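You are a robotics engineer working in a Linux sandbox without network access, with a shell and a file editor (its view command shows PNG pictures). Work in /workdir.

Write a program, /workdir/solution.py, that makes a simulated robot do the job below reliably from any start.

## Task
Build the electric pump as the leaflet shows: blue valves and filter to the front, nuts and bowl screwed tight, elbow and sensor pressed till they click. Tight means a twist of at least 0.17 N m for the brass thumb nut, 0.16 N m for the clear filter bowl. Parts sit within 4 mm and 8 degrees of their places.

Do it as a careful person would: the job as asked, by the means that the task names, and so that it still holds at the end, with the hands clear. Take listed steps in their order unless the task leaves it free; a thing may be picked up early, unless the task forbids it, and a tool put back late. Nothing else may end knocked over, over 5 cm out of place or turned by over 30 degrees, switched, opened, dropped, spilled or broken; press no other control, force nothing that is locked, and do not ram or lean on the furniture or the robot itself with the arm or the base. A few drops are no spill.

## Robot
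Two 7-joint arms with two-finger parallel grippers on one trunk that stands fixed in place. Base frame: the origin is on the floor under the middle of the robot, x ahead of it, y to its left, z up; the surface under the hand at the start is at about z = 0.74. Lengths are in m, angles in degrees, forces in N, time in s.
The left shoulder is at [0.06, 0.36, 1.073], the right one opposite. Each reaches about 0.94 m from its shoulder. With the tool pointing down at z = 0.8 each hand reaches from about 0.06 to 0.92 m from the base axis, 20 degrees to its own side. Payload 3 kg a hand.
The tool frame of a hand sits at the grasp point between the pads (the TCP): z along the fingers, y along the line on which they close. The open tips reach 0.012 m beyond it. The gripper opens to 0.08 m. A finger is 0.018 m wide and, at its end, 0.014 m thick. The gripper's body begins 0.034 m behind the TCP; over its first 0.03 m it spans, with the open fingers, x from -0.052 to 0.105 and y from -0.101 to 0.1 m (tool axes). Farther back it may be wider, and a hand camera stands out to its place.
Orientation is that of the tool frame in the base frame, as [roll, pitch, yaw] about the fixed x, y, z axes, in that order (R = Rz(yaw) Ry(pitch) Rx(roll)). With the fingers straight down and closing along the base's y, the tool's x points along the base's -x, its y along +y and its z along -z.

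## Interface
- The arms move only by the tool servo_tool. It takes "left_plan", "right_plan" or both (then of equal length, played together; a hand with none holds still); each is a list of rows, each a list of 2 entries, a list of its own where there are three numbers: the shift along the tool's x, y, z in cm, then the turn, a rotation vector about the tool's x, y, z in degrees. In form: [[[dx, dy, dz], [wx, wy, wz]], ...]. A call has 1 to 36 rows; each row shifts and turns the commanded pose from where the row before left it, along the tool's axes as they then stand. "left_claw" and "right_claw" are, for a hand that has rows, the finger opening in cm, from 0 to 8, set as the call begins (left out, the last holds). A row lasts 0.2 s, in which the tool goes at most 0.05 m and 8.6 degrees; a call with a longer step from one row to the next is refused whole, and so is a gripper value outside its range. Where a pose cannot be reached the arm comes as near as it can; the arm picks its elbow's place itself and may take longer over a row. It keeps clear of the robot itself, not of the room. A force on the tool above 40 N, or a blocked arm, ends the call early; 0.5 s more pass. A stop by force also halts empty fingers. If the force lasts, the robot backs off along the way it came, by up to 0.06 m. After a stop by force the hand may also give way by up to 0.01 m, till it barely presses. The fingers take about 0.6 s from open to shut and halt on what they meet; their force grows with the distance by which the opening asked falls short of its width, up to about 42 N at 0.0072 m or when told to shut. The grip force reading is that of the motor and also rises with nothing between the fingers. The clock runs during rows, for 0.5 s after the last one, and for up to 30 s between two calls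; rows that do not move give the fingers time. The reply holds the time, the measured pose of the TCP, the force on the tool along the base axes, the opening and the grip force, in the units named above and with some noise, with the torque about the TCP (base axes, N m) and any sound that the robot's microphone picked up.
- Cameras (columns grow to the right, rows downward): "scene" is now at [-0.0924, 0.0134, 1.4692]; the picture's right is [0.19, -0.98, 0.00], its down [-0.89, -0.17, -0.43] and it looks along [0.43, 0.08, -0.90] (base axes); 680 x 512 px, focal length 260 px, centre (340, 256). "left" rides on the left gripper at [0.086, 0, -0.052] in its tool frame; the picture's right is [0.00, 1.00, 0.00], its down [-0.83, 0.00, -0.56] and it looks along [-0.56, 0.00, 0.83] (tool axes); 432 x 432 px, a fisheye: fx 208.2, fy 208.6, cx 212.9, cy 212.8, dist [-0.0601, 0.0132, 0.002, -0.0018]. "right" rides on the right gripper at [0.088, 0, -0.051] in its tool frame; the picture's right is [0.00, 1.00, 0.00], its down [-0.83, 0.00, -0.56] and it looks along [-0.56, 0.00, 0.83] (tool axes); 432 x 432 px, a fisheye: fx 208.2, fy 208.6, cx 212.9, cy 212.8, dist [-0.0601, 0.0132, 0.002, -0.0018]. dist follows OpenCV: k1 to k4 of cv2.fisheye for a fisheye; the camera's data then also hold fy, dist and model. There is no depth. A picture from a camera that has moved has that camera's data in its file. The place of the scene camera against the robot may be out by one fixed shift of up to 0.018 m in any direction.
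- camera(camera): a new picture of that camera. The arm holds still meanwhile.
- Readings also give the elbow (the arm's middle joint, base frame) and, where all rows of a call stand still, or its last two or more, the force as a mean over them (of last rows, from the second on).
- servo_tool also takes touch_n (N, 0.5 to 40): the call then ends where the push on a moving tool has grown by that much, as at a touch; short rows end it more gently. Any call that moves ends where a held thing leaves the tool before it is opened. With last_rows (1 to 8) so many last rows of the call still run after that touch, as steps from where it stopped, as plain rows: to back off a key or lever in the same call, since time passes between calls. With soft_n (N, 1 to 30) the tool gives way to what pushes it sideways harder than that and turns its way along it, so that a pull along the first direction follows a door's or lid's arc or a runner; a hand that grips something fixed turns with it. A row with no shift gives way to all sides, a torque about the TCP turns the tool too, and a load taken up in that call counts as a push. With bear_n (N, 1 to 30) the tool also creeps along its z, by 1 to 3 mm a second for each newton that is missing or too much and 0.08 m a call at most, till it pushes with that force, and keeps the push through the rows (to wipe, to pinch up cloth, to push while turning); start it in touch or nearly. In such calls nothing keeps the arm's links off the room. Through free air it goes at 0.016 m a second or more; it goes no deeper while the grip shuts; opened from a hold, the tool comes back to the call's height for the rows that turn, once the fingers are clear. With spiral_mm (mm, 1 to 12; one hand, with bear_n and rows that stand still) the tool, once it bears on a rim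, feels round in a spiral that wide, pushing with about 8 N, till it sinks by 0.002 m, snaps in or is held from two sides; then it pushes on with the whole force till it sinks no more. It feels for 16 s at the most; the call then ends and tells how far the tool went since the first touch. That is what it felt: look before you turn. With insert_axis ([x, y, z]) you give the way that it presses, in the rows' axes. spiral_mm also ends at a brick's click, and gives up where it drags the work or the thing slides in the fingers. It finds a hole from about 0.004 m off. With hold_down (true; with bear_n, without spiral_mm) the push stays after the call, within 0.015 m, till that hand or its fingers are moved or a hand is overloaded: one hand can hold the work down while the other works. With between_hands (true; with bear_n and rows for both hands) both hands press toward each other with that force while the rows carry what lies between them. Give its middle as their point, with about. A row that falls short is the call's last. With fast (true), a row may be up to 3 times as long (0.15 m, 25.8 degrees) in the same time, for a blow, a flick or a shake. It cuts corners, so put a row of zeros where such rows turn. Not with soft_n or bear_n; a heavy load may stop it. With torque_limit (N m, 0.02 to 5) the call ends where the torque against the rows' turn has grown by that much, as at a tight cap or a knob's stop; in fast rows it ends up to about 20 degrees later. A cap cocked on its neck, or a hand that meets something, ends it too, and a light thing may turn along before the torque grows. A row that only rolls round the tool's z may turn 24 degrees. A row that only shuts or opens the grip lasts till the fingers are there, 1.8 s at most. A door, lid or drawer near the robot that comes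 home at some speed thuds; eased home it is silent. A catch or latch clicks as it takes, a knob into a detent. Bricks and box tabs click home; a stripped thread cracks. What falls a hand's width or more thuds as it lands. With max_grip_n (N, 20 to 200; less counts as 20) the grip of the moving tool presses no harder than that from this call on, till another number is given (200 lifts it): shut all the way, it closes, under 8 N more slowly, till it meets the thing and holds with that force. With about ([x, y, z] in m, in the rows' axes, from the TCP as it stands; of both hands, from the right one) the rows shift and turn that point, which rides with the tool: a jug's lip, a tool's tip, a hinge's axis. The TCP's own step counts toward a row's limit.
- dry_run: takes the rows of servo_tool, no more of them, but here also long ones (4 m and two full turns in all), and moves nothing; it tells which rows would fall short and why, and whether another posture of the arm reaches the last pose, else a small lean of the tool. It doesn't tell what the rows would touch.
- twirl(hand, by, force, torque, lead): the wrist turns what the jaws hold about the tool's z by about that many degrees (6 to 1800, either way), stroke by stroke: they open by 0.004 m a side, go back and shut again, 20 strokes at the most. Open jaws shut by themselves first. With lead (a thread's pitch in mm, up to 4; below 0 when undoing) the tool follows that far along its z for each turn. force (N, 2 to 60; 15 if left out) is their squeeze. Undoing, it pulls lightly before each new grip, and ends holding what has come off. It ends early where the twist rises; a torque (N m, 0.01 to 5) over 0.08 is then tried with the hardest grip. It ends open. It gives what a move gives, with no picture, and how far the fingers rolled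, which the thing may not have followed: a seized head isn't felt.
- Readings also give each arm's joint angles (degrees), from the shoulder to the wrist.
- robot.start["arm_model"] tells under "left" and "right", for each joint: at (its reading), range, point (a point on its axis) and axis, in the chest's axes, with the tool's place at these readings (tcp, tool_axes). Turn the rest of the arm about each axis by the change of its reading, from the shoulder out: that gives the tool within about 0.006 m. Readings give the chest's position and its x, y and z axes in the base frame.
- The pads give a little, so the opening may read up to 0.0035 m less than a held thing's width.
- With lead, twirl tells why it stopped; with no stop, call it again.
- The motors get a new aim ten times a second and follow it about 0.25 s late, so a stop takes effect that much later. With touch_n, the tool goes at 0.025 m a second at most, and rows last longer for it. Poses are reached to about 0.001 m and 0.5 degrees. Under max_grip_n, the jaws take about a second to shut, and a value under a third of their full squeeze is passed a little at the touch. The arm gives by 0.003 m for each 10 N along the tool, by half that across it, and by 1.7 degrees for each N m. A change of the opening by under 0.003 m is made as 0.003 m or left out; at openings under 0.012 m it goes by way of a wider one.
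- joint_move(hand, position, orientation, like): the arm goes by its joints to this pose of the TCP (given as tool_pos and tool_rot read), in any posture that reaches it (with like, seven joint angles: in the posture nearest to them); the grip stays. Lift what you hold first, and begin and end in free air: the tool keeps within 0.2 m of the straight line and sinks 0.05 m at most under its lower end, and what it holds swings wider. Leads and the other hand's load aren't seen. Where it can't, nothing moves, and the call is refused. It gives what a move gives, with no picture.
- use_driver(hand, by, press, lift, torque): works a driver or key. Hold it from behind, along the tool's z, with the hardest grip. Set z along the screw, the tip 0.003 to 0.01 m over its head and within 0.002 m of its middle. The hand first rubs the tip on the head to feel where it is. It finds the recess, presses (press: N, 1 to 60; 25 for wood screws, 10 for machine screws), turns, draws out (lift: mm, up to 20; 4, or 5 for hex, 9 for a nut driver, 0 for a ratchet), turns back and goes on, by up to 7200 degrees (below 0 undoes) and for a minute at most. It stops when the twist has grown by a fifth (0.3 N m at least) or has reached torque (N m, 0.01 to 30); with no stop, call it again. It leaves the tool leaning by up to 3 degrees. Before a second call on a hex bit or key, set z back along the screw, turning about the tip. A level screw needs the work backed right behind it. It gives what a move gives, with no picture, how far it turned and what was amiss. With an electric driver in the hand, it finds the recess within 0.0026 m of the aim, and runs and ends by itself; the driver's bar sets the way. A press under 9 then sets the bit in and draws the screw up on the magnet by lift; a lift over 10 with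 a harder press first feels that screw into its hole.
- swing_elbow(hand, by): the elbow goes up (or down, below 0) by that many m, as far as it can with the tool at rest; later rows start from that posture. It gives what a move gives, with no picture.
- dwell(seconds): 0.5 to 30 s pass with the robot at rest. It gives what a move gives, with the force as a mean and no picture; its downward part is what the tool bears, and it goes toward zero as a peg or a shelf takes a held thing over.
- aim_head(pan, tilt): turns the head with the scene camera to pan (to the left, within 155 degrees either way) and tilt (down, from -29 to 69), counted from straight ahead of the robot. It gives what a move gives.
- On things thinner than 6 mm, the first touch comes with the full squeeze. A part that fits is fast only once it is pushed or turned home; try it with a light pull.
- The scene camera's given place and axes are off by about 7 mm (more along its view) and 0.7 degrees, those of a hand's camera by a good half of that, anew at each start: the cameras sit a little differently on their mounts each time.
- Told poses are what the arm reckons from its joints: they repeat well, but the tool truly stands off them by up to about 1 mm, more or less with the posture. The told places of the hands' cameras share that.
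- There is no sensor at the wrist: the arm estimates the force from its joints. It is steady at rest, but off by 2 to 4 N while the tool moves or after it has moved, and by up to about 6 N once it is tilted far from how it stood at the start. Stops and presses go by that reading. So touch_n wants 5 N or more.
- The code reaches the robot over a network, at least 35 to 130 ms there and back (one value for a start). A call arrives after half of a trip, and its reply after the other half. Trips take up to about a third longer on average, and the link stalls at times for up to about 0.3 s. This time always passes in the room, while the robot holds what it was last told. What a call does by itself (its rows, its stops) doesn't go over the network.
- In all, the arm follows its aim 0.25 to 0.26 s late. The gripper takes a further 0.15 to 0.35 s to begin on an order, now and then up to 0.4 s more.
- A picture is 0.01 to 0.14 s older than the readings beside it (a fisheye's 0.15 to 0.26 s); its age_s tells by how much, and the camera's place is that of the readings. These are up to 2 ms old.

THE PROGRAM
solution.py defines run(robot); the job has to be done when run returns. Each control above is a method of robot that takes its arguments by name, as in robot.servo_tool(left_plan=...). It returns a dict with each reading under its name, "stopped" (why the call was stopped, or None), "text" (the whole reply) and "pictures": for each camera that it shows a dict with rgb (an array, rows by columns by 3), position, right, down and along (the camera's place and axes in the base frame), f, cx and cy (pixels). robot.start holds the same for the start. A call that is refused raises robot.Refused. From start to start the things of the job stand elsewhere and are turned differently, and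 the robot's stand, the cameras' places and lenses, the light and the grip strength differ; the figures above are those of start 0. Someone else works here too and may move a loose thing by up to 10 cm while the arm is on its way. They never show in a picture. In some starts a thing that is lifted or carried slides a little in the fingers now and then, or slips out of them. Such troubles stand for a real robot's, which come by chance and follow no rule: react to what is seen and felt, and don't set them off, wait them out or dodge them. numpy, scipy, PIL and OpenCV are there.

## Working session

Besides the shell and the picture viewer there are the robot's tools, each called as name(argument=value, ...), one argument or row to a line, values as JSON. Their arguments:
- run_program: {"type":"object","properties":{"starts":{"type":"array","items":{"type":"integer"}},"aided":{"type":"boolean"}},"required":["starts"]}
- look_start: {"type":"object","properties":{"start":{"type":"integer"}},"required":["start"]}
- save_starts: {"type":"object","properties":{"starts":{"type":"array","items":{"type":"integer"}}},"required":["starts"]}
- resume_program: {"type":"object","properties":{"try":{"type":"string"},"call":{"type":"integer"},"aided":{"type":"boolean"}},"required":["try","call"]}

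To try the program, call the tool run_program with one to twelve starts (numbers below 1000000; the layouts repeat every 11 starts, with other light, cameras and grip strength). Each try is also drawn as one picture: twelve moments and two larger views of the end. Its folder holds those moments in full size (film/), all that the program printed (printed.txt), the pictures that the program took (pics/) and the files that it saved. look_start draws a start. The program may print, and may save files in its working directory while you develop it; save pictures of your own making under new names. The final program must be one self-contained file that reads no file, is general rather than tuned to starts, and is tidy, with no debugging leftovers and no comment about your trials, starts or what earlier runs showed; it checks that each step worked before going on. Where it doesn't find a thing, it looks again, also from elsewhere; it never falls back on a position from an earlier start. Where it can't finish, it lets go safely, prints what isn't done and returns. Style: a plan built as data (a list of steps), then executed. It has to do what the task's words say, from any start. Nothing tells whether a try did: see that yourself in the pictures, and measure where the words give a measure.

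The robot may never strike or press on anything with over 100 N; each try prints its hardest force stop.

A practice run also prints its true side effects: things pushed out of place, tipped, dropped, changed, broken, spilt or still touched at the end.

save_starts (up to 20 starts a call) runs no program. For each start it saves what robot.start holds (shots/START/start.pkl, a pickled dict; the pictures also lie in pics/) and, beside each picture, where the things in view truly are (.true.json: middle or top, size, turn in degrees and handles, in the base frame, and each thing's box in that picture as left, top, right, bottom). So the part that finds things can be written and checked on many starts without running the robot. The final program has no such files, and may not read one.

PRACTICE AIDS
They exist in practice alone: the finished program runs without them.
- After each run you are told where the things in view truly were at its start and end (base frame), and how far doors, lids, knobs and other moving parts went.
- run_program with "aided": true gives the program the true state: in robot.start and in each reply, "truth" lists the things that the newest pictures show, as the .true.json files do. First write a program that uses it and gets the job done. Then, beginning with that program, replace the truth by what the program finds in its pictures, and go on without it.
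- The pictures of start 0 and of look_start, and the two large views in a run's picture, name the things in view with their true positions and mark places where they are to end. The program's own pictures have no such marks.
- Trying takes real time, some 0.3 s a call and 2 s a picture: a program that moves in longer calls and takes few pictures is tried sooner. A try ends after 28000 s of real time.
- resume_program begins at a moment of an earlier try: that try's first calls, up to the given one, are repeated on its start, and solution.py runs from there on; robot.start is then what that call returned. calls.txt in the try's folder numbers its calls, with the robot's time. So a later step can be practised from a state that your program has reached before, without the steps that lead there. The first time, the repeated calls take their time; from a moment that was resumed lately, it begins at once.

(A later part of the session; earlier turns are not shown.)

```bash
cd /workdir && cat src/g_bench.py src/h_plan.py; cat dev/hook.py
```

```text
# ---------------------------------------------------------------- what is known of the bench

class Bench:
    """The places of the furnishings and of the parts, as far as they have been seen."""

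    def __init__(self, pump, mat, kit):
        self.pump, self.mat, self.mat_home, self.leaflets = pump, mat, mat, []
        self.kit = collections.Counter(kit)
        self.loose, self.built, self.refuted = [], [], []

    def missing(self):
        return self.kit - collections.Counter(p.kind for p in self.loose + self.built)

    def things(self, *but):
        return [(STAND, self.pump), (MAT, self.mat)] + [p.thing for p in self.loose + self.built if p not in but]

    def terrain(self, *but):
        return Terrain(self.pump, self.things(*but) + [(LEAFLET_ROOM, pose) for pose in self.leaflets])

    def on_mat(self, part):
        return (np.abs(apply(inverse(self.mat), part.centre)[:2]) < np.divide(MAT_SIZE, 2)).all()

    def with_mat(self, pose):
        """The bench after the mat has gone to the pose with all that lies on it."""
        bench, move = copy.copy(self), pose @ inverse(self.mat)
        bench.mat, bench.loose = pose, [replace(p, pose=move @ p.pose, views=[]) if self.on_mat(p) else p for p in self.loose]
        return bench

    def screens(self, place=None, but=None):
        """The things that may hide something near the place."""
        things = self.things(but) + [(LEAFLET, pose) for pose in self.leaflets]
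        return [(shape, pose) for shape, pose in things
                if place is None or np.linalg.norm(apply(pose, shape.centre) - place) < shape.radius + 110]

    def surfaces(self, places):
        """The tops on which a part may lie, from the table up: their heights and how far inside them the places are."""
        stack = max([self.pump[2, 3]] + [p.pose[2, 3] + p.kind.holds[0].z[1] for p in self.built if p.kind.holds[0].length])
        tops = [(raised(self.pump, -STAND_HEIGHT), (1e4, 1e4)), (raised(self.mat, MAT_HEIGHT), MAT_SIZE),
                (self.mat @ shift(RAILS), (16, 16)), (raised(self.pump, -80), (140, 84)),
                (raised(self.pump, stack - self.pump[2, 3]), (104, 56))]
        return [(top[2, 3], (np.divide(size, 2) - np.abs(apply(inverse(top), places)[..., :2])).min(-1)) for top, size in tops]

    def levels(self, place):
        """The heights on which a part at the place may rest."""
        if any(np.linalg.norm(apply(inverse(self.mat), place)[:2] - at) < 6 for _, _, at in CUPS):
            return [self.mat[2, 3] + CUP_FLOOR]
        levels = []
        for height, inside in self.surfaces(place):
            if inside > -12:
                levels = [*levels, height] if inside < 12 else [height]
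        return levels

    def cells(self):
        """A grid of places on the bench's surfaces, and which of them the walls and leaflets leave free."""
        grid = np.meshgrid(np.arange(-560, 560, CELL), np.arange(TABLE_FRONT - 5, BACK_WALL, CELL), [0])
        cells = apply(self.pump, np.stack(grid, -1)[:, :, 0])
        for height, inside in self.surfaces(cells):
            cells[inside > 0, 2] = height
        bare = Terrain(self.pump, [(LEAFLET_ROOM, pose) for pose in self.leaflets])
        return cells, bare.height(cells, 3) < bare.table + 1

    def review(self, pictures, part, closely=False):
        """Looks for a loose part where it was last seen, and forgets it if it is not there."""
        screens = self.screens(part.centre, part)
        views = best_views(pictures, part.centre, screens, 4)
        if not views:
            return
        now = self.match_again(views, part, screens, closely)
        if closely and part.views and now.score > POOR and np.linalg.norm((now.centre - part.centre)[:2]) < 7:
            views += part.views[:4]
            now = self.match_again(views, now, screens, closely)
        rivals = {p.kind for p in self.loose if p.kind.paints == part.kind.paints} - {part.kind} if closely else ()
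        for kind in rivals:
            if identify(views, kind, part.centre, self.levels(part.centre), screens).merit > now.merit + 0.07:
                self.loose = [p for p in self.loose if p.kind is not kind or p.score > PLAIN]
                now.score = 0
        if now.score < POOR:
            self.forget(part)
        elif closely or len(views) > 1:
            part.pose, part.score, part.views = now.pose, now.score, views * closely

    def match_again(self, views, part, screens, thoroughly):
        """The part fitted to the views as it lay; tried in all the ways in which it can lie if that fits badly, or if so asked."""
        now = settle(views, part.kind, part.pose, screens)
        if thoroughly or now.score < FAIR:
            anew = identify(views, part.kind, part.centre, self.levels(part.centre), screens)
            return anew if anew.merit > now.merit - 0.08 else now
        return now

    def forget(self, part):
        self.loose.remove(part)
        self.refuted.append(part)

    def update(self, pictures, focus=None, reach=np.inf, done=None):
        """Checks the loose parts within reach of the focus against the pictures and finds the missing ones there."""
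        focus = self.pump[:3, 3] if focus is None else focus
        for part in [p for p in self.loose if p is not done and np.linalg.norm((p.centre - focus)[:2]) < 0.7 * reach]:
            self.review(pictures, part)
        for large in (True, False):
            wanted = {kind: n for kind, n in self.missing().items() if (kind.shape.radius > 40) == large}
            if wanted:
                cells, usable = self.cells()
                usable &= np.linalg.norm((cells - focus)[..., :2], axis=-1) < reach
                if large or not self.built:
                    usable &= cells[..., 2] < self.pump[2, 3] - 1
                self.detect(pictures, wanted, cells, usable, FAINT if reach > 300 else FAIR)

    def vacant(self, kind, place):
        column = place + np.outer(range(2, 30, 4), Z)
        return (not any(p.kind.shape.meets(apply(inverse(p.pose), column)) for p in self.loose + self.built)
                and not any(p.kind is kind and np.linalg.norm((p.centre - place)[:2]) < 8 for p in self.refuted))

    def detect(self, pictures, wanted, cells, usable, least):
        """Adds to the loose parts the best matches for the wanted kinds (with their numbers) on the usable cells."""
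        guesses = []
        for kind, places in likely_places(pictures, wanted, cells, usable, self.screens()).items():
            rivals = sum(n for other, n in wanted.items() if other.paints[0] == kind.paints[0])
            places = list(itertools.islice((p for p in places if self.vacant(kind, p[1])), rivals + 2))
            for merit, place in places:
                screens = self.screens(place)
                views = best_views(pictures, place + Z * 17, screens, 4)
                if views and merit > 0.3 * places[:rivals][-1][0]:
                    part = identify(views, kind, place, self.levels(place), screens)
                    if POOR < part.score < PLAIN and np.linalg.norm((part.centre - place)[:2]) > 0.3 * kind.shape.radius + 3:
                        part = better(part, identify(views, kind, part.centre, self.levels(part.centre), screens))
                    guesses.append(part)
        for part in sorted(guesses, key=lambda p: -p.score):
            if part.score > least and self.missing()[part.kind] and not any(overlap(part, p) for p in self.loose + self.built):
                self.loose.append(part)

    def spots(self, terrain, kind, arms, count):
        """Free level places on which to set a part down, those first that the arms reach best."""
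        cells, usable = self.cells()
        places = cells[::4, ::4][usable[::4, ::4]]
        room = terrain.level_radius(places) - kind.shape.radius
        far = np.max([np.linalg.norm((places - arm.shoulder)[:, :2], axis=1) for arm in arms], axis=0)
        merit = np.minimum(room, 55) - 0.3 * np.maximum(far - 680, 0) - 0.02 * np.linalg.norm(places - self.pump[:3, 3], axis=1)
        merit[(room < 6) | (np.abs(terrain.height(places) - places[:, 2]) > 1)] = -np.inf
        for _ in range(count):
            if merit.max() > -np.inf:
                place = places[merit.argmax()]
                merit[np.linalg.norm(places - place, axis=1) < 70] = -np.inf
                yield place


# ---------------------------------------------------------------- the plan

@dataclass(frozen=True)
class Thread:
    """A screw joint: its length and pitch, and the twist with which it is tightened (N m)."""
    length: float
    pitch: float
    torque: float


@dataclass(frozen=True)
class Step:
    """A part goes to its seat, given in the pump's frame.

    It is guided over the last stretch, the entry, and may be let go by the drop above its
    seat where the hand has no room to follow.  A part with a thread is screwed down from
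    its seat; one with a click is pressed till it snaps in.  A part that cannot be brought
    to its seat as it lies may be stood up in a spare seat first.
    """
    name: str
    kind: Kind
    seat: tuple
    entry: float
    drop: float = 0
    thread: Thread = None
    click: bool = False
    spares: tuple = ()


NUT_THREAD, BOWL_THREAD = Thread(6.8, 1, 0.25), Thread(6.6, 3.3, 0.24)
FRONT_HOLES = (-16, -12, 36.7), (16, -12, 36.7)
PLAN = [
    Step("hub on the shaft", HUB, (0, 0, 0), entry=14, drop=10),
    Step("bearing on the hub", BEARING, (0, 0, 3.5), entry=13.3, drop=10),
    Step("housing on the studs", HOUSING, (0, 0, 0), entry=80, drop=16),
    Step("diaphragm on the housing", DIAPHRAGM, (0, 0, 19.8), entry=60, drop=4),
    Step("left piston", PISTON, (-16, 0, 20.6), entry=4.2),
    Step("right piston", PISTON, (16, 0, 20.6), entry=4.2),
    Step("valve plate, blue rings to the front", PLATE, (0, 0, 25), entry=55),
    Step("left red valve", RED_VALVE, (-16, 12, 36.7), entry=6.4, spares=FRONT_HOLES),
    Step("right red valve", RED_VALVE, (16, 12, 36.7), entry=6.4, spares=FRONT_HOLES),
    Step("left blue valve", BLUE_VALVE, FRONT_HOLES[0], entry=6.4),
    Step("right blue valve", BLUE_VALVE, FRONT_HOLES[1], entry=6.4),
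    Step("pump head, filter socket to the front", HEAD, (0, 0, 43.2), entry=37),
    Step("left thumb nut", NUT, (-42, 0, 69.5), entry=10, thread=NUT_THREAD),
    Step("right thumb nut", NUT, (42, 0, 69.5), entry=10, thread=NUT_THREAD),
    Step("filter in its socket", FILTER, (0, -48, 61), entry=13.5),
    Step("bowl over the filter", BOWL, (0, -48, 73.7), entry=24, thread=BOWL_THREAD),
    Step("elbow in the rear port", ELBOW, (0, 41, 57.3), entry=14, click=True),
    Step("sensor in the middle port", SENSOR, (0, 0, 62.8), entry=7.5, click=True),
]

# The cost of a transfer above which a part is rather set down on the way, and the cost of doing so.
AWKWARD, DETOUR = 11, 4


def seat_stations(arms, step, pump, terrain):
    same = likenesses(step.kind, pump @ shift(step.seat))
    drops = np.linspace(0, step.drop, 5 if step.drop else 1)
    poses, extra = np.vstack([raised(same, drop) for drop in drops]), np.repeat(0.25 * drops, len(same))
    return [Station(arm, grips_of(step.kind), poses, terrain, LEAVING_GAP, max(HOVER, step.entry + 20), extra,
                    step.thread.length if step.thread else 0) for arm in arms]


def way_stations(bench, terrain, kind, arms):
    """Batches of poses in which a part may be set down, upright ones first."""
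    for rests, count in ((kind.rests[:1], 3), ([rest for rest in kind.rests if abs(rest[0]) > 80], 2)):
        poses = [pose for rest in rests for pose in resting_poses(kind, *rest)[::2 if kind.turns else 1]]
        for place in bench.spots(terrain, kind, arms, count if poses else 0):
            yield [shift(place) @ pose for pose in poses]


def stations_at(arms, kind, pose, terrain):
    return [Station(arm, grips_of(kind), likenesses(kind, pose), terrain) for arm in arms]


def taking_cost(arms, kind, pose, terrain):
    stations = stations_at(arms, kind, pose, terrain)
    transfer = link(stations, stations)
    return transfer.cost / 2 if transfer else np.inf


def choose_transfer(bench, arms, part, step, limit=AWKWARD):
    """The best transfer of the part to its seat or, if none costs less than the limit, to a place on the way."""
    kind, terrain = part.kind, bench.terrain(part)
    sources = stations_at(arms, kind, part.pose, terrain)
    spares = [replace(step, seat=seat) for seat in step.spares
              if all(distance(p.pose, bench.pump @ shift(seat)) > 5 for p in bench.loose + bench.built)]
    goals = [(goal, seat_stations(arms, goal, bench.pump, terrain)) for goal in [step] + spares]

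    def onward(stations, bound=np.inf):
        return next(filter(None, (link(stations, seats, bound, goal) for goal, seats in goals)), None)

    best = onward(sources) if limit else None
    if best and best.cost < limit or not link(sources, sources):
        return best
    for poses in way_stations(bench, terrain, kind, arms):
        for pose in poses:
            bound = best.cost - DETOUR if best else np.inf
            stations = stations_at(arms, kind, pose, terrain)
            first = link(sources, stations, bound - 1)
            if first:
                second = onward(stations, bound - first.cost)
                first.cost += DETOUR + (second.cost if second else 40 + angle_between(pose[:3, 2], Z) / 3)
                best = first if best is None or first.cost < best.cost else best
        if best and best.cost < 40:
            break
    return best


def slid(part, way, terrain):
    """The pose in which a part comes to rest when it is drawn along the way; None if it meets a step or stays on one."""
    corners = apply(part.pose, part.kind.shape.corners)
    skin = apply(part.pose, part.kind.shape.skin[:, :3])
    under = np.array([terrain.height(skin + t * way).max() for t in np.linspace(0, 1, 15)])
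    ground = terrain.height(np.vstack([skin, corners]) + way, 3)
    if np.diff(under).max() > 1 or np.ptp(ground) > 1 or ground.max() < corners[:, 2].min() - 10:
        return None
    upward = part.pose[:3, 2] * np.sign(part.pose[2, 2])
    pose = shift(part.centre + way) @ (swing(upward, Z) if upward[2] > 0.75 else np.eye(4)) @ shift(-part.centre) @ part.pose
    return raised(pose, ground.max() - apply(pose, part.kind.shape.corners)[:, 2].min())


def choose_slide(bench, arms, part):
    """The best way to draw a part that cannot be taken to where it can, or else a stretch of that way; None if there is none."""
    terrain, ways = bench.terrain(part), []
    for length in (20, 35, 50, 70, 95, 125):
        for way in (apply(turn(Z, bearing), length * X) for bearing in range(0, 360, 24)):
            pose = slid(part, way, terrain)
            if pose is not None:
                ways.append((taking_cost(arms, part.kind, pose, terrain) + length / 50, way))
        if sum(cost < 7 for cost, _ in ways) > 1:
            break
    ways = [way for cost, way in sorted(ways, key=lambda w: w[0])[:4] if cost < np.inf]
    for way in ways + [length * unit(way) for length in (30, 16) for way in ways[:3] if np.linalg.norm(way) > length + 5]:
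        slides = [find_slide(arm, part, way, terrain) for arm in arms]
        if any(slides):
            return min(filter(None, slides), key=lambda slide: slide.cost)
    return None


def choose_mat_slide(bench, arms, way):
    """How to draw the mat along the way with the shut fingers, as near to its middle as there is room; None if it cannot go."""
    after = bench.with_mat(shift(way) @ bench.mat)
    if any(after.on_mat(p) != bench.on_mat(p) for p in bench.loose if p in after.loose):
        return None
    terrains = bench.terrain(), after.terrain()
    for spot, yaw, arm in itertools.product(sorted(square(90, 15), key=np.linalg.norm), (0, 45, -45, 90, -90), arms[::-1]):
        tool = shift(apply(bench.mat, spot + Z * (MAT_HEIGHT + FINGER_TIP))) @ turn(Z, yaw) @ DOWN
        if all(arm.slack(pose) > 15 and terrain.room(np.vstack([apply(raised(pose, 9), hand(0)), arm.links(pose)])) >= 8
               for pose, terrain in zip((tool, shift(way) @ tool), terrains)):
            return Slide(0, arm, tool, way)
    return None


def choose_pull(bench, arms, part):
    """How to draw the mat so much nearer that the part on it can be taken, or None."""
    for length in range(20, 90, 10):
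        way = -length * bench.mat[:3, 1]
        after = bench.with_mat(shift(way) @ bench.mat)
        moved = after.loose[bench.loose.index(part)]
        if taking_cost(arms, part.kind, moved.pose, after.terrain(moved)) < 4:
            return choose_mat_slide(bench, arms, way)
    return None


def choose_push(bench, arms, part):
    """How to move the mat away from a part that lies hemmed in beside it, or None."""
    offset = apply(inverse(bench.mat), part.centre)[:2]
    side = np.argmax(np.abs(offset) - np.divide(MAT_SIZE, 2))
    way = -45 * np.sign(offset[side]) * bench.mat[:3, side]
    after = bench.with_mat(shift(way) @ bench.mat)
    if taking_cost(arms, part.kind, part.pose, after.terrain(part)) < np.inf or choose_slide(after, arms, part):
        return choose_mat_slide(bench, arms, way)
    return None


def choose(bench, arms, step):
    """What to do next for the step: a part and its transfer or slide.  It may be a part that is in the way, or none for the mat."""
    parts = [part for part in bench.loose if part.kind is step.kind]
    options = [(part, choose_transfer(bench, arms, part, step)) for part in parts]
    part, transfer = min(options, key=lambda option: option[1].cost if option[1] else np.inf)
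    if transfer:
        return part, transfer
    for part in parts:
        near = sorted((p for p in bench.loose if p is not part), key=lambda p: np.linalg.norm(p.centre - part.centre))[:4]
        for group in [[p] for p in near] + [near[:n] for n in (2, 3)]:
            if taking_cost(arms, part.kind, part.pose, bench.terrain(part, *group)) < AWKWARD:
                for other in group:
                    transfer = choose_transfer(bench, arms, other, next(s for s in PLAN if s.kind is other.kind), 0)
                    if transfer:
                        return other, transfer
        pull = bench.on_mat(part) and choose_pull(bench, arms, part)
        if pull:
            return None, pull
        slide = choose_slide(bench, arms, part)
        if slide:
            return part, slide
        push = not bench.on_mat(part) and choose_push(bench, arms, part)
        if push:
            return None, push
    return parts[0], None
# ---- development hook: logging against the truth
import pickle, time, traceback, os
np.set_printoptions(precision=1, suppress=True, linewidth=200)
KINDS = {'hub': HUB, 'bearing': BEARING, 'housing': HOUSING, 'diaphragm': DIAPHRAGM, 'piston': PISTON, 'plate': PLATE, 'blue': BLUE_VALVE, 'red': RED_VALVE,
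         'head': HEAD, 'nut': NUT, 'gauze': FILTER, 'bowl': BOWL, 'elbow': ELBOW, 'sensor': SENSOR}
NAMES = {k.name: k for k in KINDS.values()}
def kind_of(t): return next((k for n, k in KINDS.items() if n in t['name'].split()), None)
class G: n = 0; t = 0; truth = []; seen = []; job = None; meta = {}
def log(*a):
    with open('log.txt', 'a') as f: print(f'{G.n} {G.t:.0f}s', *a, file=f)
class Spy:
    def __init__(s, r): s.r = r; s.start = r.start; s.Refused = r.Refused
    def __getattr__(s, name):
        def call(**a):
            try: rep = getattr(s.r, name)(**a)
            except s.Refused as e: log('REFUSED', name, e); raise
            G.n += 1; G.t = rep.get('t', G.t)
            if name == 'camera':
                G.truth = [t for t in rep.get('truth', []) if kind_of(t)]
                G.seen = [u for u in G.seen if not any(t['name'] == u['name'] and np.linalg.norm(np.subtract(t['centre'], u['centre'])) < .01 for t in G.truth)] + G.truth
            else:
                h = a.get('hand') or ('left' if 'left_plan' in a else 'right'); st = rep.get('stopped'); extra = [k + ' ' + str(v)[:70] for k, v in rep.items() if 'reach' in k]
                if st or rep.get('heard') or extra or name != 'servo_tool' or 'bear_n' in a:
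                    log('   ', name[:5], {k: v for k, v in a.items() if k in ('bear_n', 'spiral_mm', 'by')} or '', 'z %.1f' % (rep[h + '_tool_pos'][2] * 1000), 'w %.1f' % (rep[h + '_width'] * 1000), np.array(rep[h + '_wrist_force']),
                        (st or '').split('hand): ')[-1].replace('the force on the tool changed by as much as was asked', 'TOUCH').split('; the commanded')[0][:80], rep.get('heard') or '', rep.get('fingers rolled', ''), *extra)
            return rep
        return call
def err(part, pool=None):
    ts = [t for t in (G.truth if pool is None else pool) if kind_of(t) is part.kind]
    if not ts: return '(no truth)'
    t = min(ts, key=lambda t: np.linalg.norm(np.array(t['centre']) * 1000 - part.centre)); tilt = angle_between(part.pose[:3, 2], Z)
    yaw = ' yaw %.0f' % ((heading(part.pose[:3, 0]) - t['yaw'] + 180 / part.kind.turns) % (360 / part.kind.turns) - 180 / part.kind.turns) if part.kind.turns else ''
    return f"e{part.centre - np.array(t['centre']) * 1000} tilt {tilt:.0f}/{t['tilt']}{yaw}"
def wrap(owner, name):
    def deco(f):
        old = getattr(owner, name) if owner else globals()[name]
        new = lambda *a, **k: f(old, *a, **k)
        setattr(owner, name, new) if owner else globals().__setitem__(name, new)
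    return deco
def pack(job):
    b = job.bench
    return dict(pump=b.pump, mat=b.mat, leaf=b.leaflets, loose=[(p.kind.name, p.pose, p.score) for p in b.loose], built=[(p.kind.name, p.pose, p.score) for p in b.built],
                eyes={a.name: (a.eye.fix, a.eye.cast) for a in job.arms})
def keep(tag, **more): pickle.dump(dict(pack(G.job), **more), open(f's{G.n:04d}_{tag}.pk', 'wb'))
def inp(p): return apply(inverse(G.job.bench.pump), p)[:2].round()
@wrap(Arm, 'look')
def _(old, arm):
    p = old(arm); p.n = G.n; G.meta[G.n] = dict(hand=arm.name, tool=arm.tool, opening=arm.opening, truth=G.truth); pickle.dump(G.meta, open('meta.pk', 'wb')); return p
@wrap(Job, 'survey')
def _(old, job):
    old(job); log('survey pump', job.bench.pump[:3, 3], '%.1f' % heading(job.bench.pump[:3, 0]), 'missing', [k.name for k in job.bench.missing()], 'cpu %.0f' % time.process_time())
    for p in job.bench.loose:
        if p.score < .55: log('   ', p.kind.name, '%.2f' % p.score, err(p, G.seen))
@wrap(Job, 'carry_out')
def _(old, job, step):
    keep('step'); log('==', step.name, 'cpu %.0f' % time.process_time()); old(job, step)
@wrap(None, 'choose')
def _(old, bench, arms, step):
    keep('choose'); part, m = old(bench, arms, step); lean = lambda t: round(angle_between(t[:3, 2], -Z))
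    if part is None: log('pull mat', m.arm.name, m.way)
    elif isinstance(m, Slide): log('slide', part.kind.name, inp(part.centre), m.arm.name, 'c%.0f' % m.cost, m.way @ bench.pump[:3, :2], lean(m.tool))
    elif m: log('take', part.kind.name, inp(part.centre), m.arm.name, 'c%.0f' % m.cost, lean(m.start @ m.grip), lean(m.end @ m.grip), m.step.seat if m.step else f'to {inp(m.end[:3, 3])}')
    return part, m
@wrap(Bench, 'review')
def _(old, bench, pictures, part, closely=False):
    if closely: keep('review', pics=[p.n for p in pictures], part=bench.loose.index(part))
    c = part.centre; old(bench, pictures, part, closely)
    if closely or part not in bench.loose: log('  saw' if part in bench.loose else '  LOST', part.kind.name, '%.2f' % part.score, 'moved %.0f' % np.linalg.norm(part.centre - c), err(part))
@wrap(Bench, 'detect')
def _(old, bench, *a):
    before = list(bench.loose); old(bench, *a)
    if before and len(before) + len(bench.built) > 4:
        for p in bench.loose:
            if p not in before: log('  FOUND', p.kind.name, inp(p.centre), '%.2f' % p.score, err(p, G.seen))
@wrap(None, 'see_held')
def _(old, picture, kind, held):
    keep('held', pics=[picture.n], kind=kind.name, held=held); new = old(picture, kind, held)
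    log('  held w%.1f' % picture.opening, 'before', err(Part(kind, picture.tool @ held)), 'after', err(Part(kind, picture.tool @ new))); return new
@wrap(Job, 'insert')
def _(old, job, step):
    h = old(job, step); log('  in %.1f' % h); return h
@wrap(Job, 'inspect')
def _(old, job, arm, step):
    p = old(job, arm, step); keep('inspect', step=PLAN.index(step)); log('  inspect %.2f' % p.score, p.centre - apply(job.bench.pump @ shift(step.seat), p.kind.shape.centre), '%.0f' % heading(p.pose[:3, 0]), err(p)); return p
@wrap(Job, 'follow_mat')
def _(old, job, arm, way):
    old(job, arm, way); d = inverse(job.bench.mat_home) @ job.bench.mat; log('  mat', d[:2, 3], '%.1f' % heading(d[:3, 0]))
@wrap(Job, 'search')
def _(old, job, kind): log('SEARCH', kind.name); return old(job, kind)
_init = Job.__init__
def init(job, robot): _init(job, robot); G.job = job
Job.__init__ = init
_print = print
def print(*a, **k):
    _print(*a, **k)
    if 'file' not in k: log('!!', *a)
_run = run
def run(robot):
    import resource
    try: _run(Spy(robot))
    except Exception: log(traceback.format_exc()); raise
TWIST = {}
@wrap(None, 'see_held')
def _(old, picture, kind, held):
    new = old(picture, kind, held)
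    if kind in (ELBOW, SENSOR) and kind not in TWIST and abs(G.job.bench.pump[1, 3] - 160) < 5 and G.job.load.transfer.step:
        TWIST[kind] = 1; log('  INJECT'); return new @ turn(Z, 12)
    return new
```

```bash
cd /workdir && for s in 418 423 419; do echo "=== $s"; sed -n '/== elbow/,$p' runs/019_start$s/log.txt | cut -c1-170 | head -70; done
```

```text
=== 418
458 1473s == elbow in the rear port cpu 191
458 1473s slide elbow [345. -43.] left c7 [-33.3  10.8] 0
462 1495s   saw elbow 0.54 moved 4 (no truth)
466 1510s     servo {'bear_n': 5} z 781.8 w 79.9 [-4.4 -1.2  6.6]   
471 1518s   mat [-16.    4.6] -0.0
471 1518s take elbow [295. -26.] left c22 31 60 to [202.   0.]
475 1528s   LOST elbow 0.54 moved 0 (no truth)
481 1539s   FOUND elbow [324. -34.] 0.54 (no truth)
481 1539s !! elbow in the rear port: the elbow is no longer there
481 1539s take elbow [324. -34.] left c89 14 14 to [182. -25.]
485 1556s   saw elbow 0.50 moved 1 (no truth)
485 1556s !! elbow in the rear port: the elbow lies otherwise than it seemed
485 1556s take sensor [333.  15.] left c15 30 30 to [ -80. -116.]
489 1589s   saw sensor 0.73 moved 0 (no truth)
497 1614s   held w24.8 before (no truth) after (no truth)
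500 1621s     servo  z 767.1 w 24.8 [-0.9  0.4 -2.1] TOUCH  
502 1625s take elbow [323. -35.] left c22 31 60 to [202.   0.]
507 1639s   saw elbow 0.45 moved 1 (no truth)
514 1654s   held w41.8 before (no truth) after (no truth)
517 1661s     servo  z 779.8 w 41.8 [0.5 3.9 0. ] TOUCH  
519 1665s take elbow [196.  -8.] left c1 0 0 (0, 41, 56.8)
523 1673s   saw elbow 0.78 moved 5 (no truth)
523 1673s !! elbow in the rear port: the elbow lies otherwise than it seemed
523 1673s take elbow [193.  -7.] left c1 0 0 (0, 41, 56.8)
527 1678s   saw elbow 0.76 moved 0 (no truth)
534 1695s   held w21.1 before (no truth) after (no truth)
534 1695s   INJECT
537 1700s     servo  z 943.1 w 21.1 [-0.7  0.3 -1.1] TOUCH  
538 1703s     servo {'bear_n': 10, 'spiral_mm': 4} z 932.5 w 21.1 [-0.5  0.9  0.8] it sank and bears again, or is held from two sides  
538 1703s   in 1.2
539 1706s     servo {'bear_n': 20} z 932.2 w 21.1 [-7.2  3.9 20.4]   
540 1708s     servo {'bear_n': 30} z 931.2 w 20.7 [-10.3   5.   28.9]  snap 
545 1714s   inspect 0.58 [-3.1  1.2  0. ] -101 (no truth)
556 1732s   inspect 0.54 [-3.2  1.2  0. ] -101 (no truth)
567 1751s   inspect 0.62 [-3.3  1.1  0. ] -102 (no truth)
575 1768s == sensor in the middle port cpu 263
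575 1768s take sensor [ -78. -115.] right c6 20 20 (0, 0, 61.8)
580 1781s   saw sensor 0.65 moved 2 (no truth)
587 1800s   held w24.4 before (no truth) after (no truth)
587 1800s   INJECT
590 1806s     servo  z 934.9 w 24.4 [ 0.4 -1.5 -0.5] TOUCH  
591 1813s     servo {'bear_n': 10, 'spiral_mm': 4} z 934.9 w 24.4 [ 0.9 -1.6  1.4] it sank and bears again, or is held from two sides  
591 1813s   in 3.0
592 1815s     servo {'bear_n': 20} z 933.8 w 24.4 [ -3.8 -10.3  19.9]  snap 
597 1821s   inspect 0.70 [0.2 0.9 0. ] -105 (no truth)
608 1840s   inspect 0.70 [-0.3  1.1  0. ] -91 (no truth)
608 1840s !! The pump is built.
612 1856s     servo  z 760.8 w 0.0 [-0.4  0.5 -0.4] TOUCH  
613 1864s     servo {'bear_n': 12} z 760.5 w 0.0 [ 2.   5.5 12. ]   
618 1872s   mat [-3.   0.4] -0.1
619 1877s end cpu 270 mem ['229716']
=== 423
477 1672s == elbow in the rear port cpu 383
477 1672s take elbow [387. -43.] right c4 19 20 (0, 41, 56.8)
481 1684s   saw elbow 0.71 moved 2 e[ 0.1  2.5 -1.6] tilt 0/0 yaw 0
488 1699s   held w21.1 before e[-1.   1.3 -1.5] tilt 0/1 yaw -0 after e[-1.   1.3 -1.5] tilt 0/1 yaw -0
491 1705s     servo  z 935.4 w 21.1 [-2.1 -0.7  0.5] TOUCH  
491 1705s   in 0.6
492 1707s     servo {'bear_n': 20} z 934.4 w 21.1 [-12.1  -4.2  21. ]   
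493 1709s     servo {'bear_n': 30} z 933.4 w 21.1 [-14.4  -5.6  30.4]  snap 
498 1715s   inspect 0.49 [-1.  -0.1  0. ] -89 e[-0.2  0.3 -0.8] tilt 0/0 yaw 1
498 1715s == sensor in the middle port cpu 393
498 1715s take sensor [376.  23.] right c5 0 0 (0, 0, 61.8)
502 1731s   saw sensor 0.71 moved 2 e[ 0.4 -0.  -0.2] tilt 0/0 yaw -3
509 1750s   held w24.6 before e[-1.7  0.9  0.3] tilt 0/2 yaw -4 after e[-1.7  0.9  0.3] tilt 0/2 yaw -4
512 1754s     servo  z 942.3 w 24.6 [0.8 0.7 1.5] TOUCH  
513 1758s     servo {'bear_n': 10, 'spiral_mm': 4} z 935.8 w 24.6 [ 0.  -0.4  1.6] it sank and bears again, or is held from two sides snap 
513 1758s   in 1.3
514 1760s     servo {'bear_n': 20} z 935.8 w 24.6 [-6.3 -5.5 20. ]   
519 1766s   inspect 0.61 [-0.3 -0.1  0. ] -84 e[ 0.6  0.8 -1.4] tilt 0/0 yaw 2
524 1775s     servo  z 934.1 w 24.6 [-1.7 -0.5  1.2]  pop 
530 1782s   inspect 0.61 [-0.1  0.4  0. ] -94 e[ 0.8  0.3 -2.4] tilt 0/0 yaw -3
541 1799s   inspect 0.60 [0.6 0.3 0. ] -89 e[ 1.5  0.2 -2.4] tilt 0/0 yaw -1
541 1799s !! The pump is built.
544 1808s     servo  z 760.6 w 0.0 [-1.1  0.9  0. ] TOUCH  
545 1816s     servo {'bear_n': 12} z 760.4 w 0.0 [-6.5  0.7 12.1]   
550 1824s   mat [10.  -3.2] -2.0
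551 1828s end cpu 408 mem ['214128']
=== 419
434 1363s == elbow in the rear port cpu 210
434 1363s take elbow [368. -67.] left c1 0 0 (0, 41, 56.8)
438 1373s   saw elbow 0.61 moved 2 e[-0.1  0.5 -1.8] tilt 0/0 yaw 2
445 1387s   held w21.3 before e[-0.7  0.6 -1.7] tilt 0/2 yaw 1 after e[-0.7  0.6 -1.7] tilt 0/2 yaw 1
448 1392s     servo  z 941.4 w 21.3 [2.2 1.2 1.5] TOUCH  
449 1410s     servo {'bear_n': 10, 'spiral_mm': 4} z 931.4 w 21.3 [  0.5 -14.3   8.4]   
449 1410s   in -0.2
450 1412s     servo {'bear_n': 20} z 931.0 w 21.3 [ -4.1 -13.1  19.9]   
451 1414s     servo {'bear_n': 30} z 930.2 w 21.3 [ -7.4 -12.9  30.5]  snap 
456 1420s   inspect 0.45 [-1.1 -1.2  0. ] -91 e[-0.9 -0.3 -1. ] tilt 0/0 yaw -0
456 1420s == sensor in the middle port cpu 217
456 1420s take sensor [356.  -3.] left c5 10 10 (0, 0, 61.8)
460 1432s   saw sensor 0.70 moved 1 e[-0.2  1.2  1.1] tilt 0/0 yaw -5
467 1448s   held w24.3 before e[-0.8 -0.3  1. ] tilt 1/0 yaw -5 after e[-0.8 -0.3  1. ] tilt 1/0 yaw -5
470 1452s     servo  z 938.0 w 24.3 [0.5 0.1 4.3] TOUCH  
471 1459s     servo {'bear_n': 10, 'spiral_mm': 4} z 938.6 w 24.3 [2.2 0.2 3. ] it sank and bears again, or is held from two sides  
471 1459s   in 4.5
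472 1461s     servo {'bear_n': 20} z 936.7 w 24.3 [-1.4  2.  20.2]  snap 
477 1467s   inspect 0.58 [-0.7  0.2  0. ] -79 e[-0.5  0.5 -1.6] tilt 0/0 yaw 3
482 1476s     servo  z 933.9 w 24.7 [ 0.8 -1.5  1.6]  pop 
484 1479s     servo  z 933.5 w 31.5 [2.  1.8 1.3]  snap 
488 1483s   inspect 0.59 [-1.2  0.8  0. ] -93 e[-1.   1.1 -1.6] tilt 0/0 yaw -1
488 1483s !! The pump is built.
492 1501s     servo  z 760.1 w 0.0 [ 0.6 -0.3  1.2] TOUCH  
493 1508s     servo {'bear_n': 12} z 759.9 w 0.0 [-2.5 -0.5 12.8]   
498 1516s   mat [-0.9 -2.7] -0.4
499 1520s end cpu 228 mem ['209084']
```

```bash
cd /workdir && cat dev/rr.py && cat dev/t_plan.py && cat dev/mock.py | head -80; ls runs/019_start423 | head -30; grep -n camera runs/019_start423/calls.txt | head -3
```

```text
"""access to a logged run"""
from util import *
import os, re, sol
NAMES={k.name:k for k in KINDS.values()}
class Run:
    def __init__(s,name):
        s.dir=glob.glob(f'/workdir/runs/*{name}')[-1]; s.meta=pickle.load(open(s.dir+'/meta.pk','rb'))
        fs=sorted((f for f in glob.glob(s.dir+'/pics/*.png') if re.search(r'/\d+_(left|right)\.png',f) and '/000_' not in f),key=lambda f:int(os.path.basename(f).split('_')[0]))
        s.files=dict(zip(sorted(s.meta),fs)); assert len(fs)==len(s.meta),(len(fs),len(s.meta))
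        s.eyes={h:Eye(*e) for h,e in s.state(s.tags('step')[0])['eyes'].items()} if s.tags('step') else {h:Eye() for h in ('left','right')}
    def tags(s,t): return sorted(glob.glob(f'{s.dir}/s*_{t}.pk'))
    def state(s,f): return pickle.load(open(f if '/' in f else f'{s.dir}/{f}.pk','rb'))
    def pic(s,n):
        m=s.meta[n]; f=s.files[n]; d=json.load(open(f[:-3]+'json')); d['rgb']=cv2.imread(f)[...,::-1].copy()
        p=Picture(d,s.eyes[m['hand']],m['tool'],m['opening']); p.truth=m['truth']; p.n=n; p.hand=m['hand']; return p
    def bench(s,st):
        if isinstance(st,str): st=s.state(st)
        b=Bench(st['pump'],st['mat'],[x.kind for x in PLAN]); b.leaflets=st['leaf']
        b.loose=[Part(NAMES[n],p,sc) for n,p,sc in st['loose']]; b.built=[Part(NAMES[n],p,sc) for n,p,sc in st['built']]; return b
def truth_of(part,truth):
    ts=[t for t in truth if kind_of(t) is part.kind]
    return min(ts,key=lambda t:np.linalg.norm(np.array(t['centre'])*1000-part.centre)) if ts else None
"""plans all steps on a layout with a kinematic stand-in and perfect sight"""
from util import *
import sol, time, sys, mock, io, contextlib
NAMES={k.name:k for k in KINDS.values()}
def go(s):
    rob=mock.Mock(0); job=Job(rob); cal=pickle.load(open(f'cal/{s}.pk','rb'))
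    T=pickle.load(open(f'../runs/013_start{s}/T.pkl','rb'))
    b=job.bench=Bench(cal['pump'],cal['mat'],[st.kind for st in PLAN]); b.leaflets=cal['leaf']
    b.loose=[Part(NAMES[n],p,sc) for n,p,sc in pickle.load(open(f'cal/{s}_found.pk','rb'))]
    for p in b.loose:
        t=[t for t in T if kind_of(t) is p.kind and np.linalg.norm(np.array(t['centre'])*1000-p.centre)<12]
        if t and t[0]['tilt']==0 and p.kind is not SENSOR and p.kind is not ELBOW: p.pose=pose_of(t[0]); p.pose[2,3]=t[0]['foot_top_z'][0]*1000+b.pump[2,3]-841
        elif t and t[0]['tilt']==101:
            r=resting_poses(p.kind,101,0); p.pose=shift(*t[0]['centre'][:2],0)@shift(*(np.array(t[0]['centre'][:2])*999),b.mat[2,3]+8)@r[(s*5)%12]
    Arm.look=lambda self:None; Job.search=lambda *a:False; Bench.review=lambda *a,**k:None; Bench.update=lambda *a,**k:None; sol.see_held=lambda p,k,h:h
    Job.inspect=lambda self,arm,step:(self.look_aside(arm,arm.tool),Part(step.kind,self.bench.pump@shift(step.seat)))[1]
    out=[]; g0=Job.grasp; sv=rob.servo_tool
    class J(Job):
        def slide(self,part,sl):
            out.append('SLIDE %s %s %s c%.0f lean %.0f'%(part.kind.name,sl.arm.name,(sl.way@b.pump[:3,:2]).round(),sl.cost,angle_between(sl.tool[:3,2],-Z))); Job.slide(self,part,sl)
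        def grasp(self,part,tr):
            arm=tr.arm; rob.width=tr.width; a,e=tr.start@tr.grip,tr.end@tr.grip
            out.append('%s%s%.0f(%.0f,%.0f)%s'%(part.kind.name.split()[-1][:3],arm.name[0].upper(),tr.cost,angle_between(a[:3,2],-Z),angle_between(e[:3,2],-Z),'' if tr.step in PLAN else '>%s'%apply(inverse(b.pump),tr.end[:3,3])[:2].round()))
            g0(self,part,tr)
        def set_down(self):
            e=self.load.transfer.end if self.load.transfer else None; Job.set_down(self)
            if e is not None: self.bench.loose[-1].pose=e
        def slide_mat(self,sl):
            out.append('MAT %s %s'%(sl.arm.name,sl.way.round())); Job.slide_mat(self,sl)
        def follow_mat(self,arm,way): self.bench=self.bench.with_mat(shift(way)@self.bench.mat)
    job.__class__=J
    def servo(**a):
        for h in ('left','right'):
            if a.get(h+'_claw')==0: a[h+'_claw']=rob.width/10-.1
        r=sv(**a); r['heard']='snap' if a.get('bear_n',0)>=20 else None; r['stopped']=None
        for arm in job.arms: r[arm.name+'_elbow']=[0,0,2]
        return r
    rob.servo_tool=servo; rob.twirl=lambda **a:dict(rob.state,**{'fingers rolled':2400,'stopped':'twist'})
    t0=time.process_time()
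    for st in PLAN:
        if not any(p.kind is st.kind for p in job.bench.loose): out.append('NO '+st.name); continue
        t=time.process_time(); f=io.StringIO()
        with contextlib.redirect_stdout(f):
            try: job.carry_out(st)
            except Hopeless as e: out.append('HOPELESS '+st.name); job.load=None
        if f.getvalue(): out.append(str(collections.Counter(f.getvalue().strip().split('\n'))))
        if time.process_time()-t>10: out.append('cpu%.0f'%(time.process_time()-t))
    job.withdraw()
    print(s%11,'cpu %.0f'%(time.process_time()-t0),'t',rob.state['t'],' '.join(out),flush=True)
if __name__=='__main__':
    import multiprocessing as mp
    with mp.Pool(2,maxtasksperchild=1) as P: P.map(go,[308+int(a) for a in sys.argv[1:]] or range(308,319),1)
"""kinematic stand-in for the robot, to shake out code paths"""
import sys, json, pickle, numpy as np, runpy, os
from scipy.spatial.transform import Rotation as Rot
class Mock:
    class Refused(Exception): pass
    def __init__(s, k):
        s.start = pickle.load(open(f'/workdir/shots/{k}/start.pkl', 'rb')); s.state = {a: b for a, b in s.start.items() if a not in ('pictures',)}
        s.truth = []
        for c in ('scene', 'left', 'right'):
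            for t in json.load(open(f'/workdir/shots/{k}/pics/000_{c}.true.json'))['things']:
                if not any(t['centre'] == u['centre'] for u in s.truth): s.truth.append(t)
        s.start['truth'] = s.truth; s.rows = 0; s.calls = 0
    def servo_tool(s, **a):
        s.calls += 1
        for h in ('left', 'right'):
            if h + '_plan' not in a: continue
            p = np.array(s.state[h + '_tool_pos']); R = Rot.from_euler('xyz', s.state[h + '_tool_rot'], degrees=True)
            assert 1 <= len(a[h + '_plan']) <= 36
            for d, w in a[h + '_plan']:
                if np.linalg.norm(d) > 5 or (np.linalg.norm(w) > 8.6 and not (np.linalg.norm(w[:2]) < 1e-6 and abs(w[2]) <= 24)): raise s.Refused(f'{d} {w}')
                p = p + R.apply(np.array(d) / 100); R = R * Rot.from_rotvec(w, degrees=True); s.rows += 1
            s.state[h + '_tool_pos'] = p.tolist(); s.state[h + '_tool_rot'] = R.as_euler('xyz', degrees=True).tolist()
            if h + '_claw' in a: s.state[h + '_width'] = a[h + '_claw'] / 100
        s.state['t'] = round(s.rows * .2 + s.calls * .7, 1)
        return dict(s.state, text='')
    def camera(s, camera): return dict(pictures={camera: s.start['pictures'][camera]}, truth=s.truth)
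    def twirl(s, **a): return dict(s.state, text='tight')
    def aim_head(s, **a): return dict(s.state, text="")
    def dwell(s, **a): return dict(s.state, text='')
if __name__ == '__main__':
    os.makedirs('/tmp/mock', exist_ok=True); os.chdir('/tmp/mock')
    runpy.run_path('/workdir/solution.py')['run'](Mock(int(sys.argv[1])))
calls.txt
film
film.png
log.txt
meta.pk
pics
printed.txt
s0032_choose.pk
s0032_step.pk
s0036_review.pk
s0043_held.pk
s0052_choose.pk
s0052_inspect.pk
s0052_step.pk
s0056_choose.pk
s0056_review.pk
s0060_choose.pk
s0060_review.pk
s0064_choose.pk
s0064_review.pk
s0069_choose.pk
s0069_review.pk
s0073_choose.pk
s0073_review.pk
s0077_choose.pk
s0077_review.pk
s0081_choose.pk
s0081_review.pk
s0085_review.pk
s0093_held.pk
3:3 4.4 s camera
5:5 6.9 s camera
7:7 12.6 s camera
```

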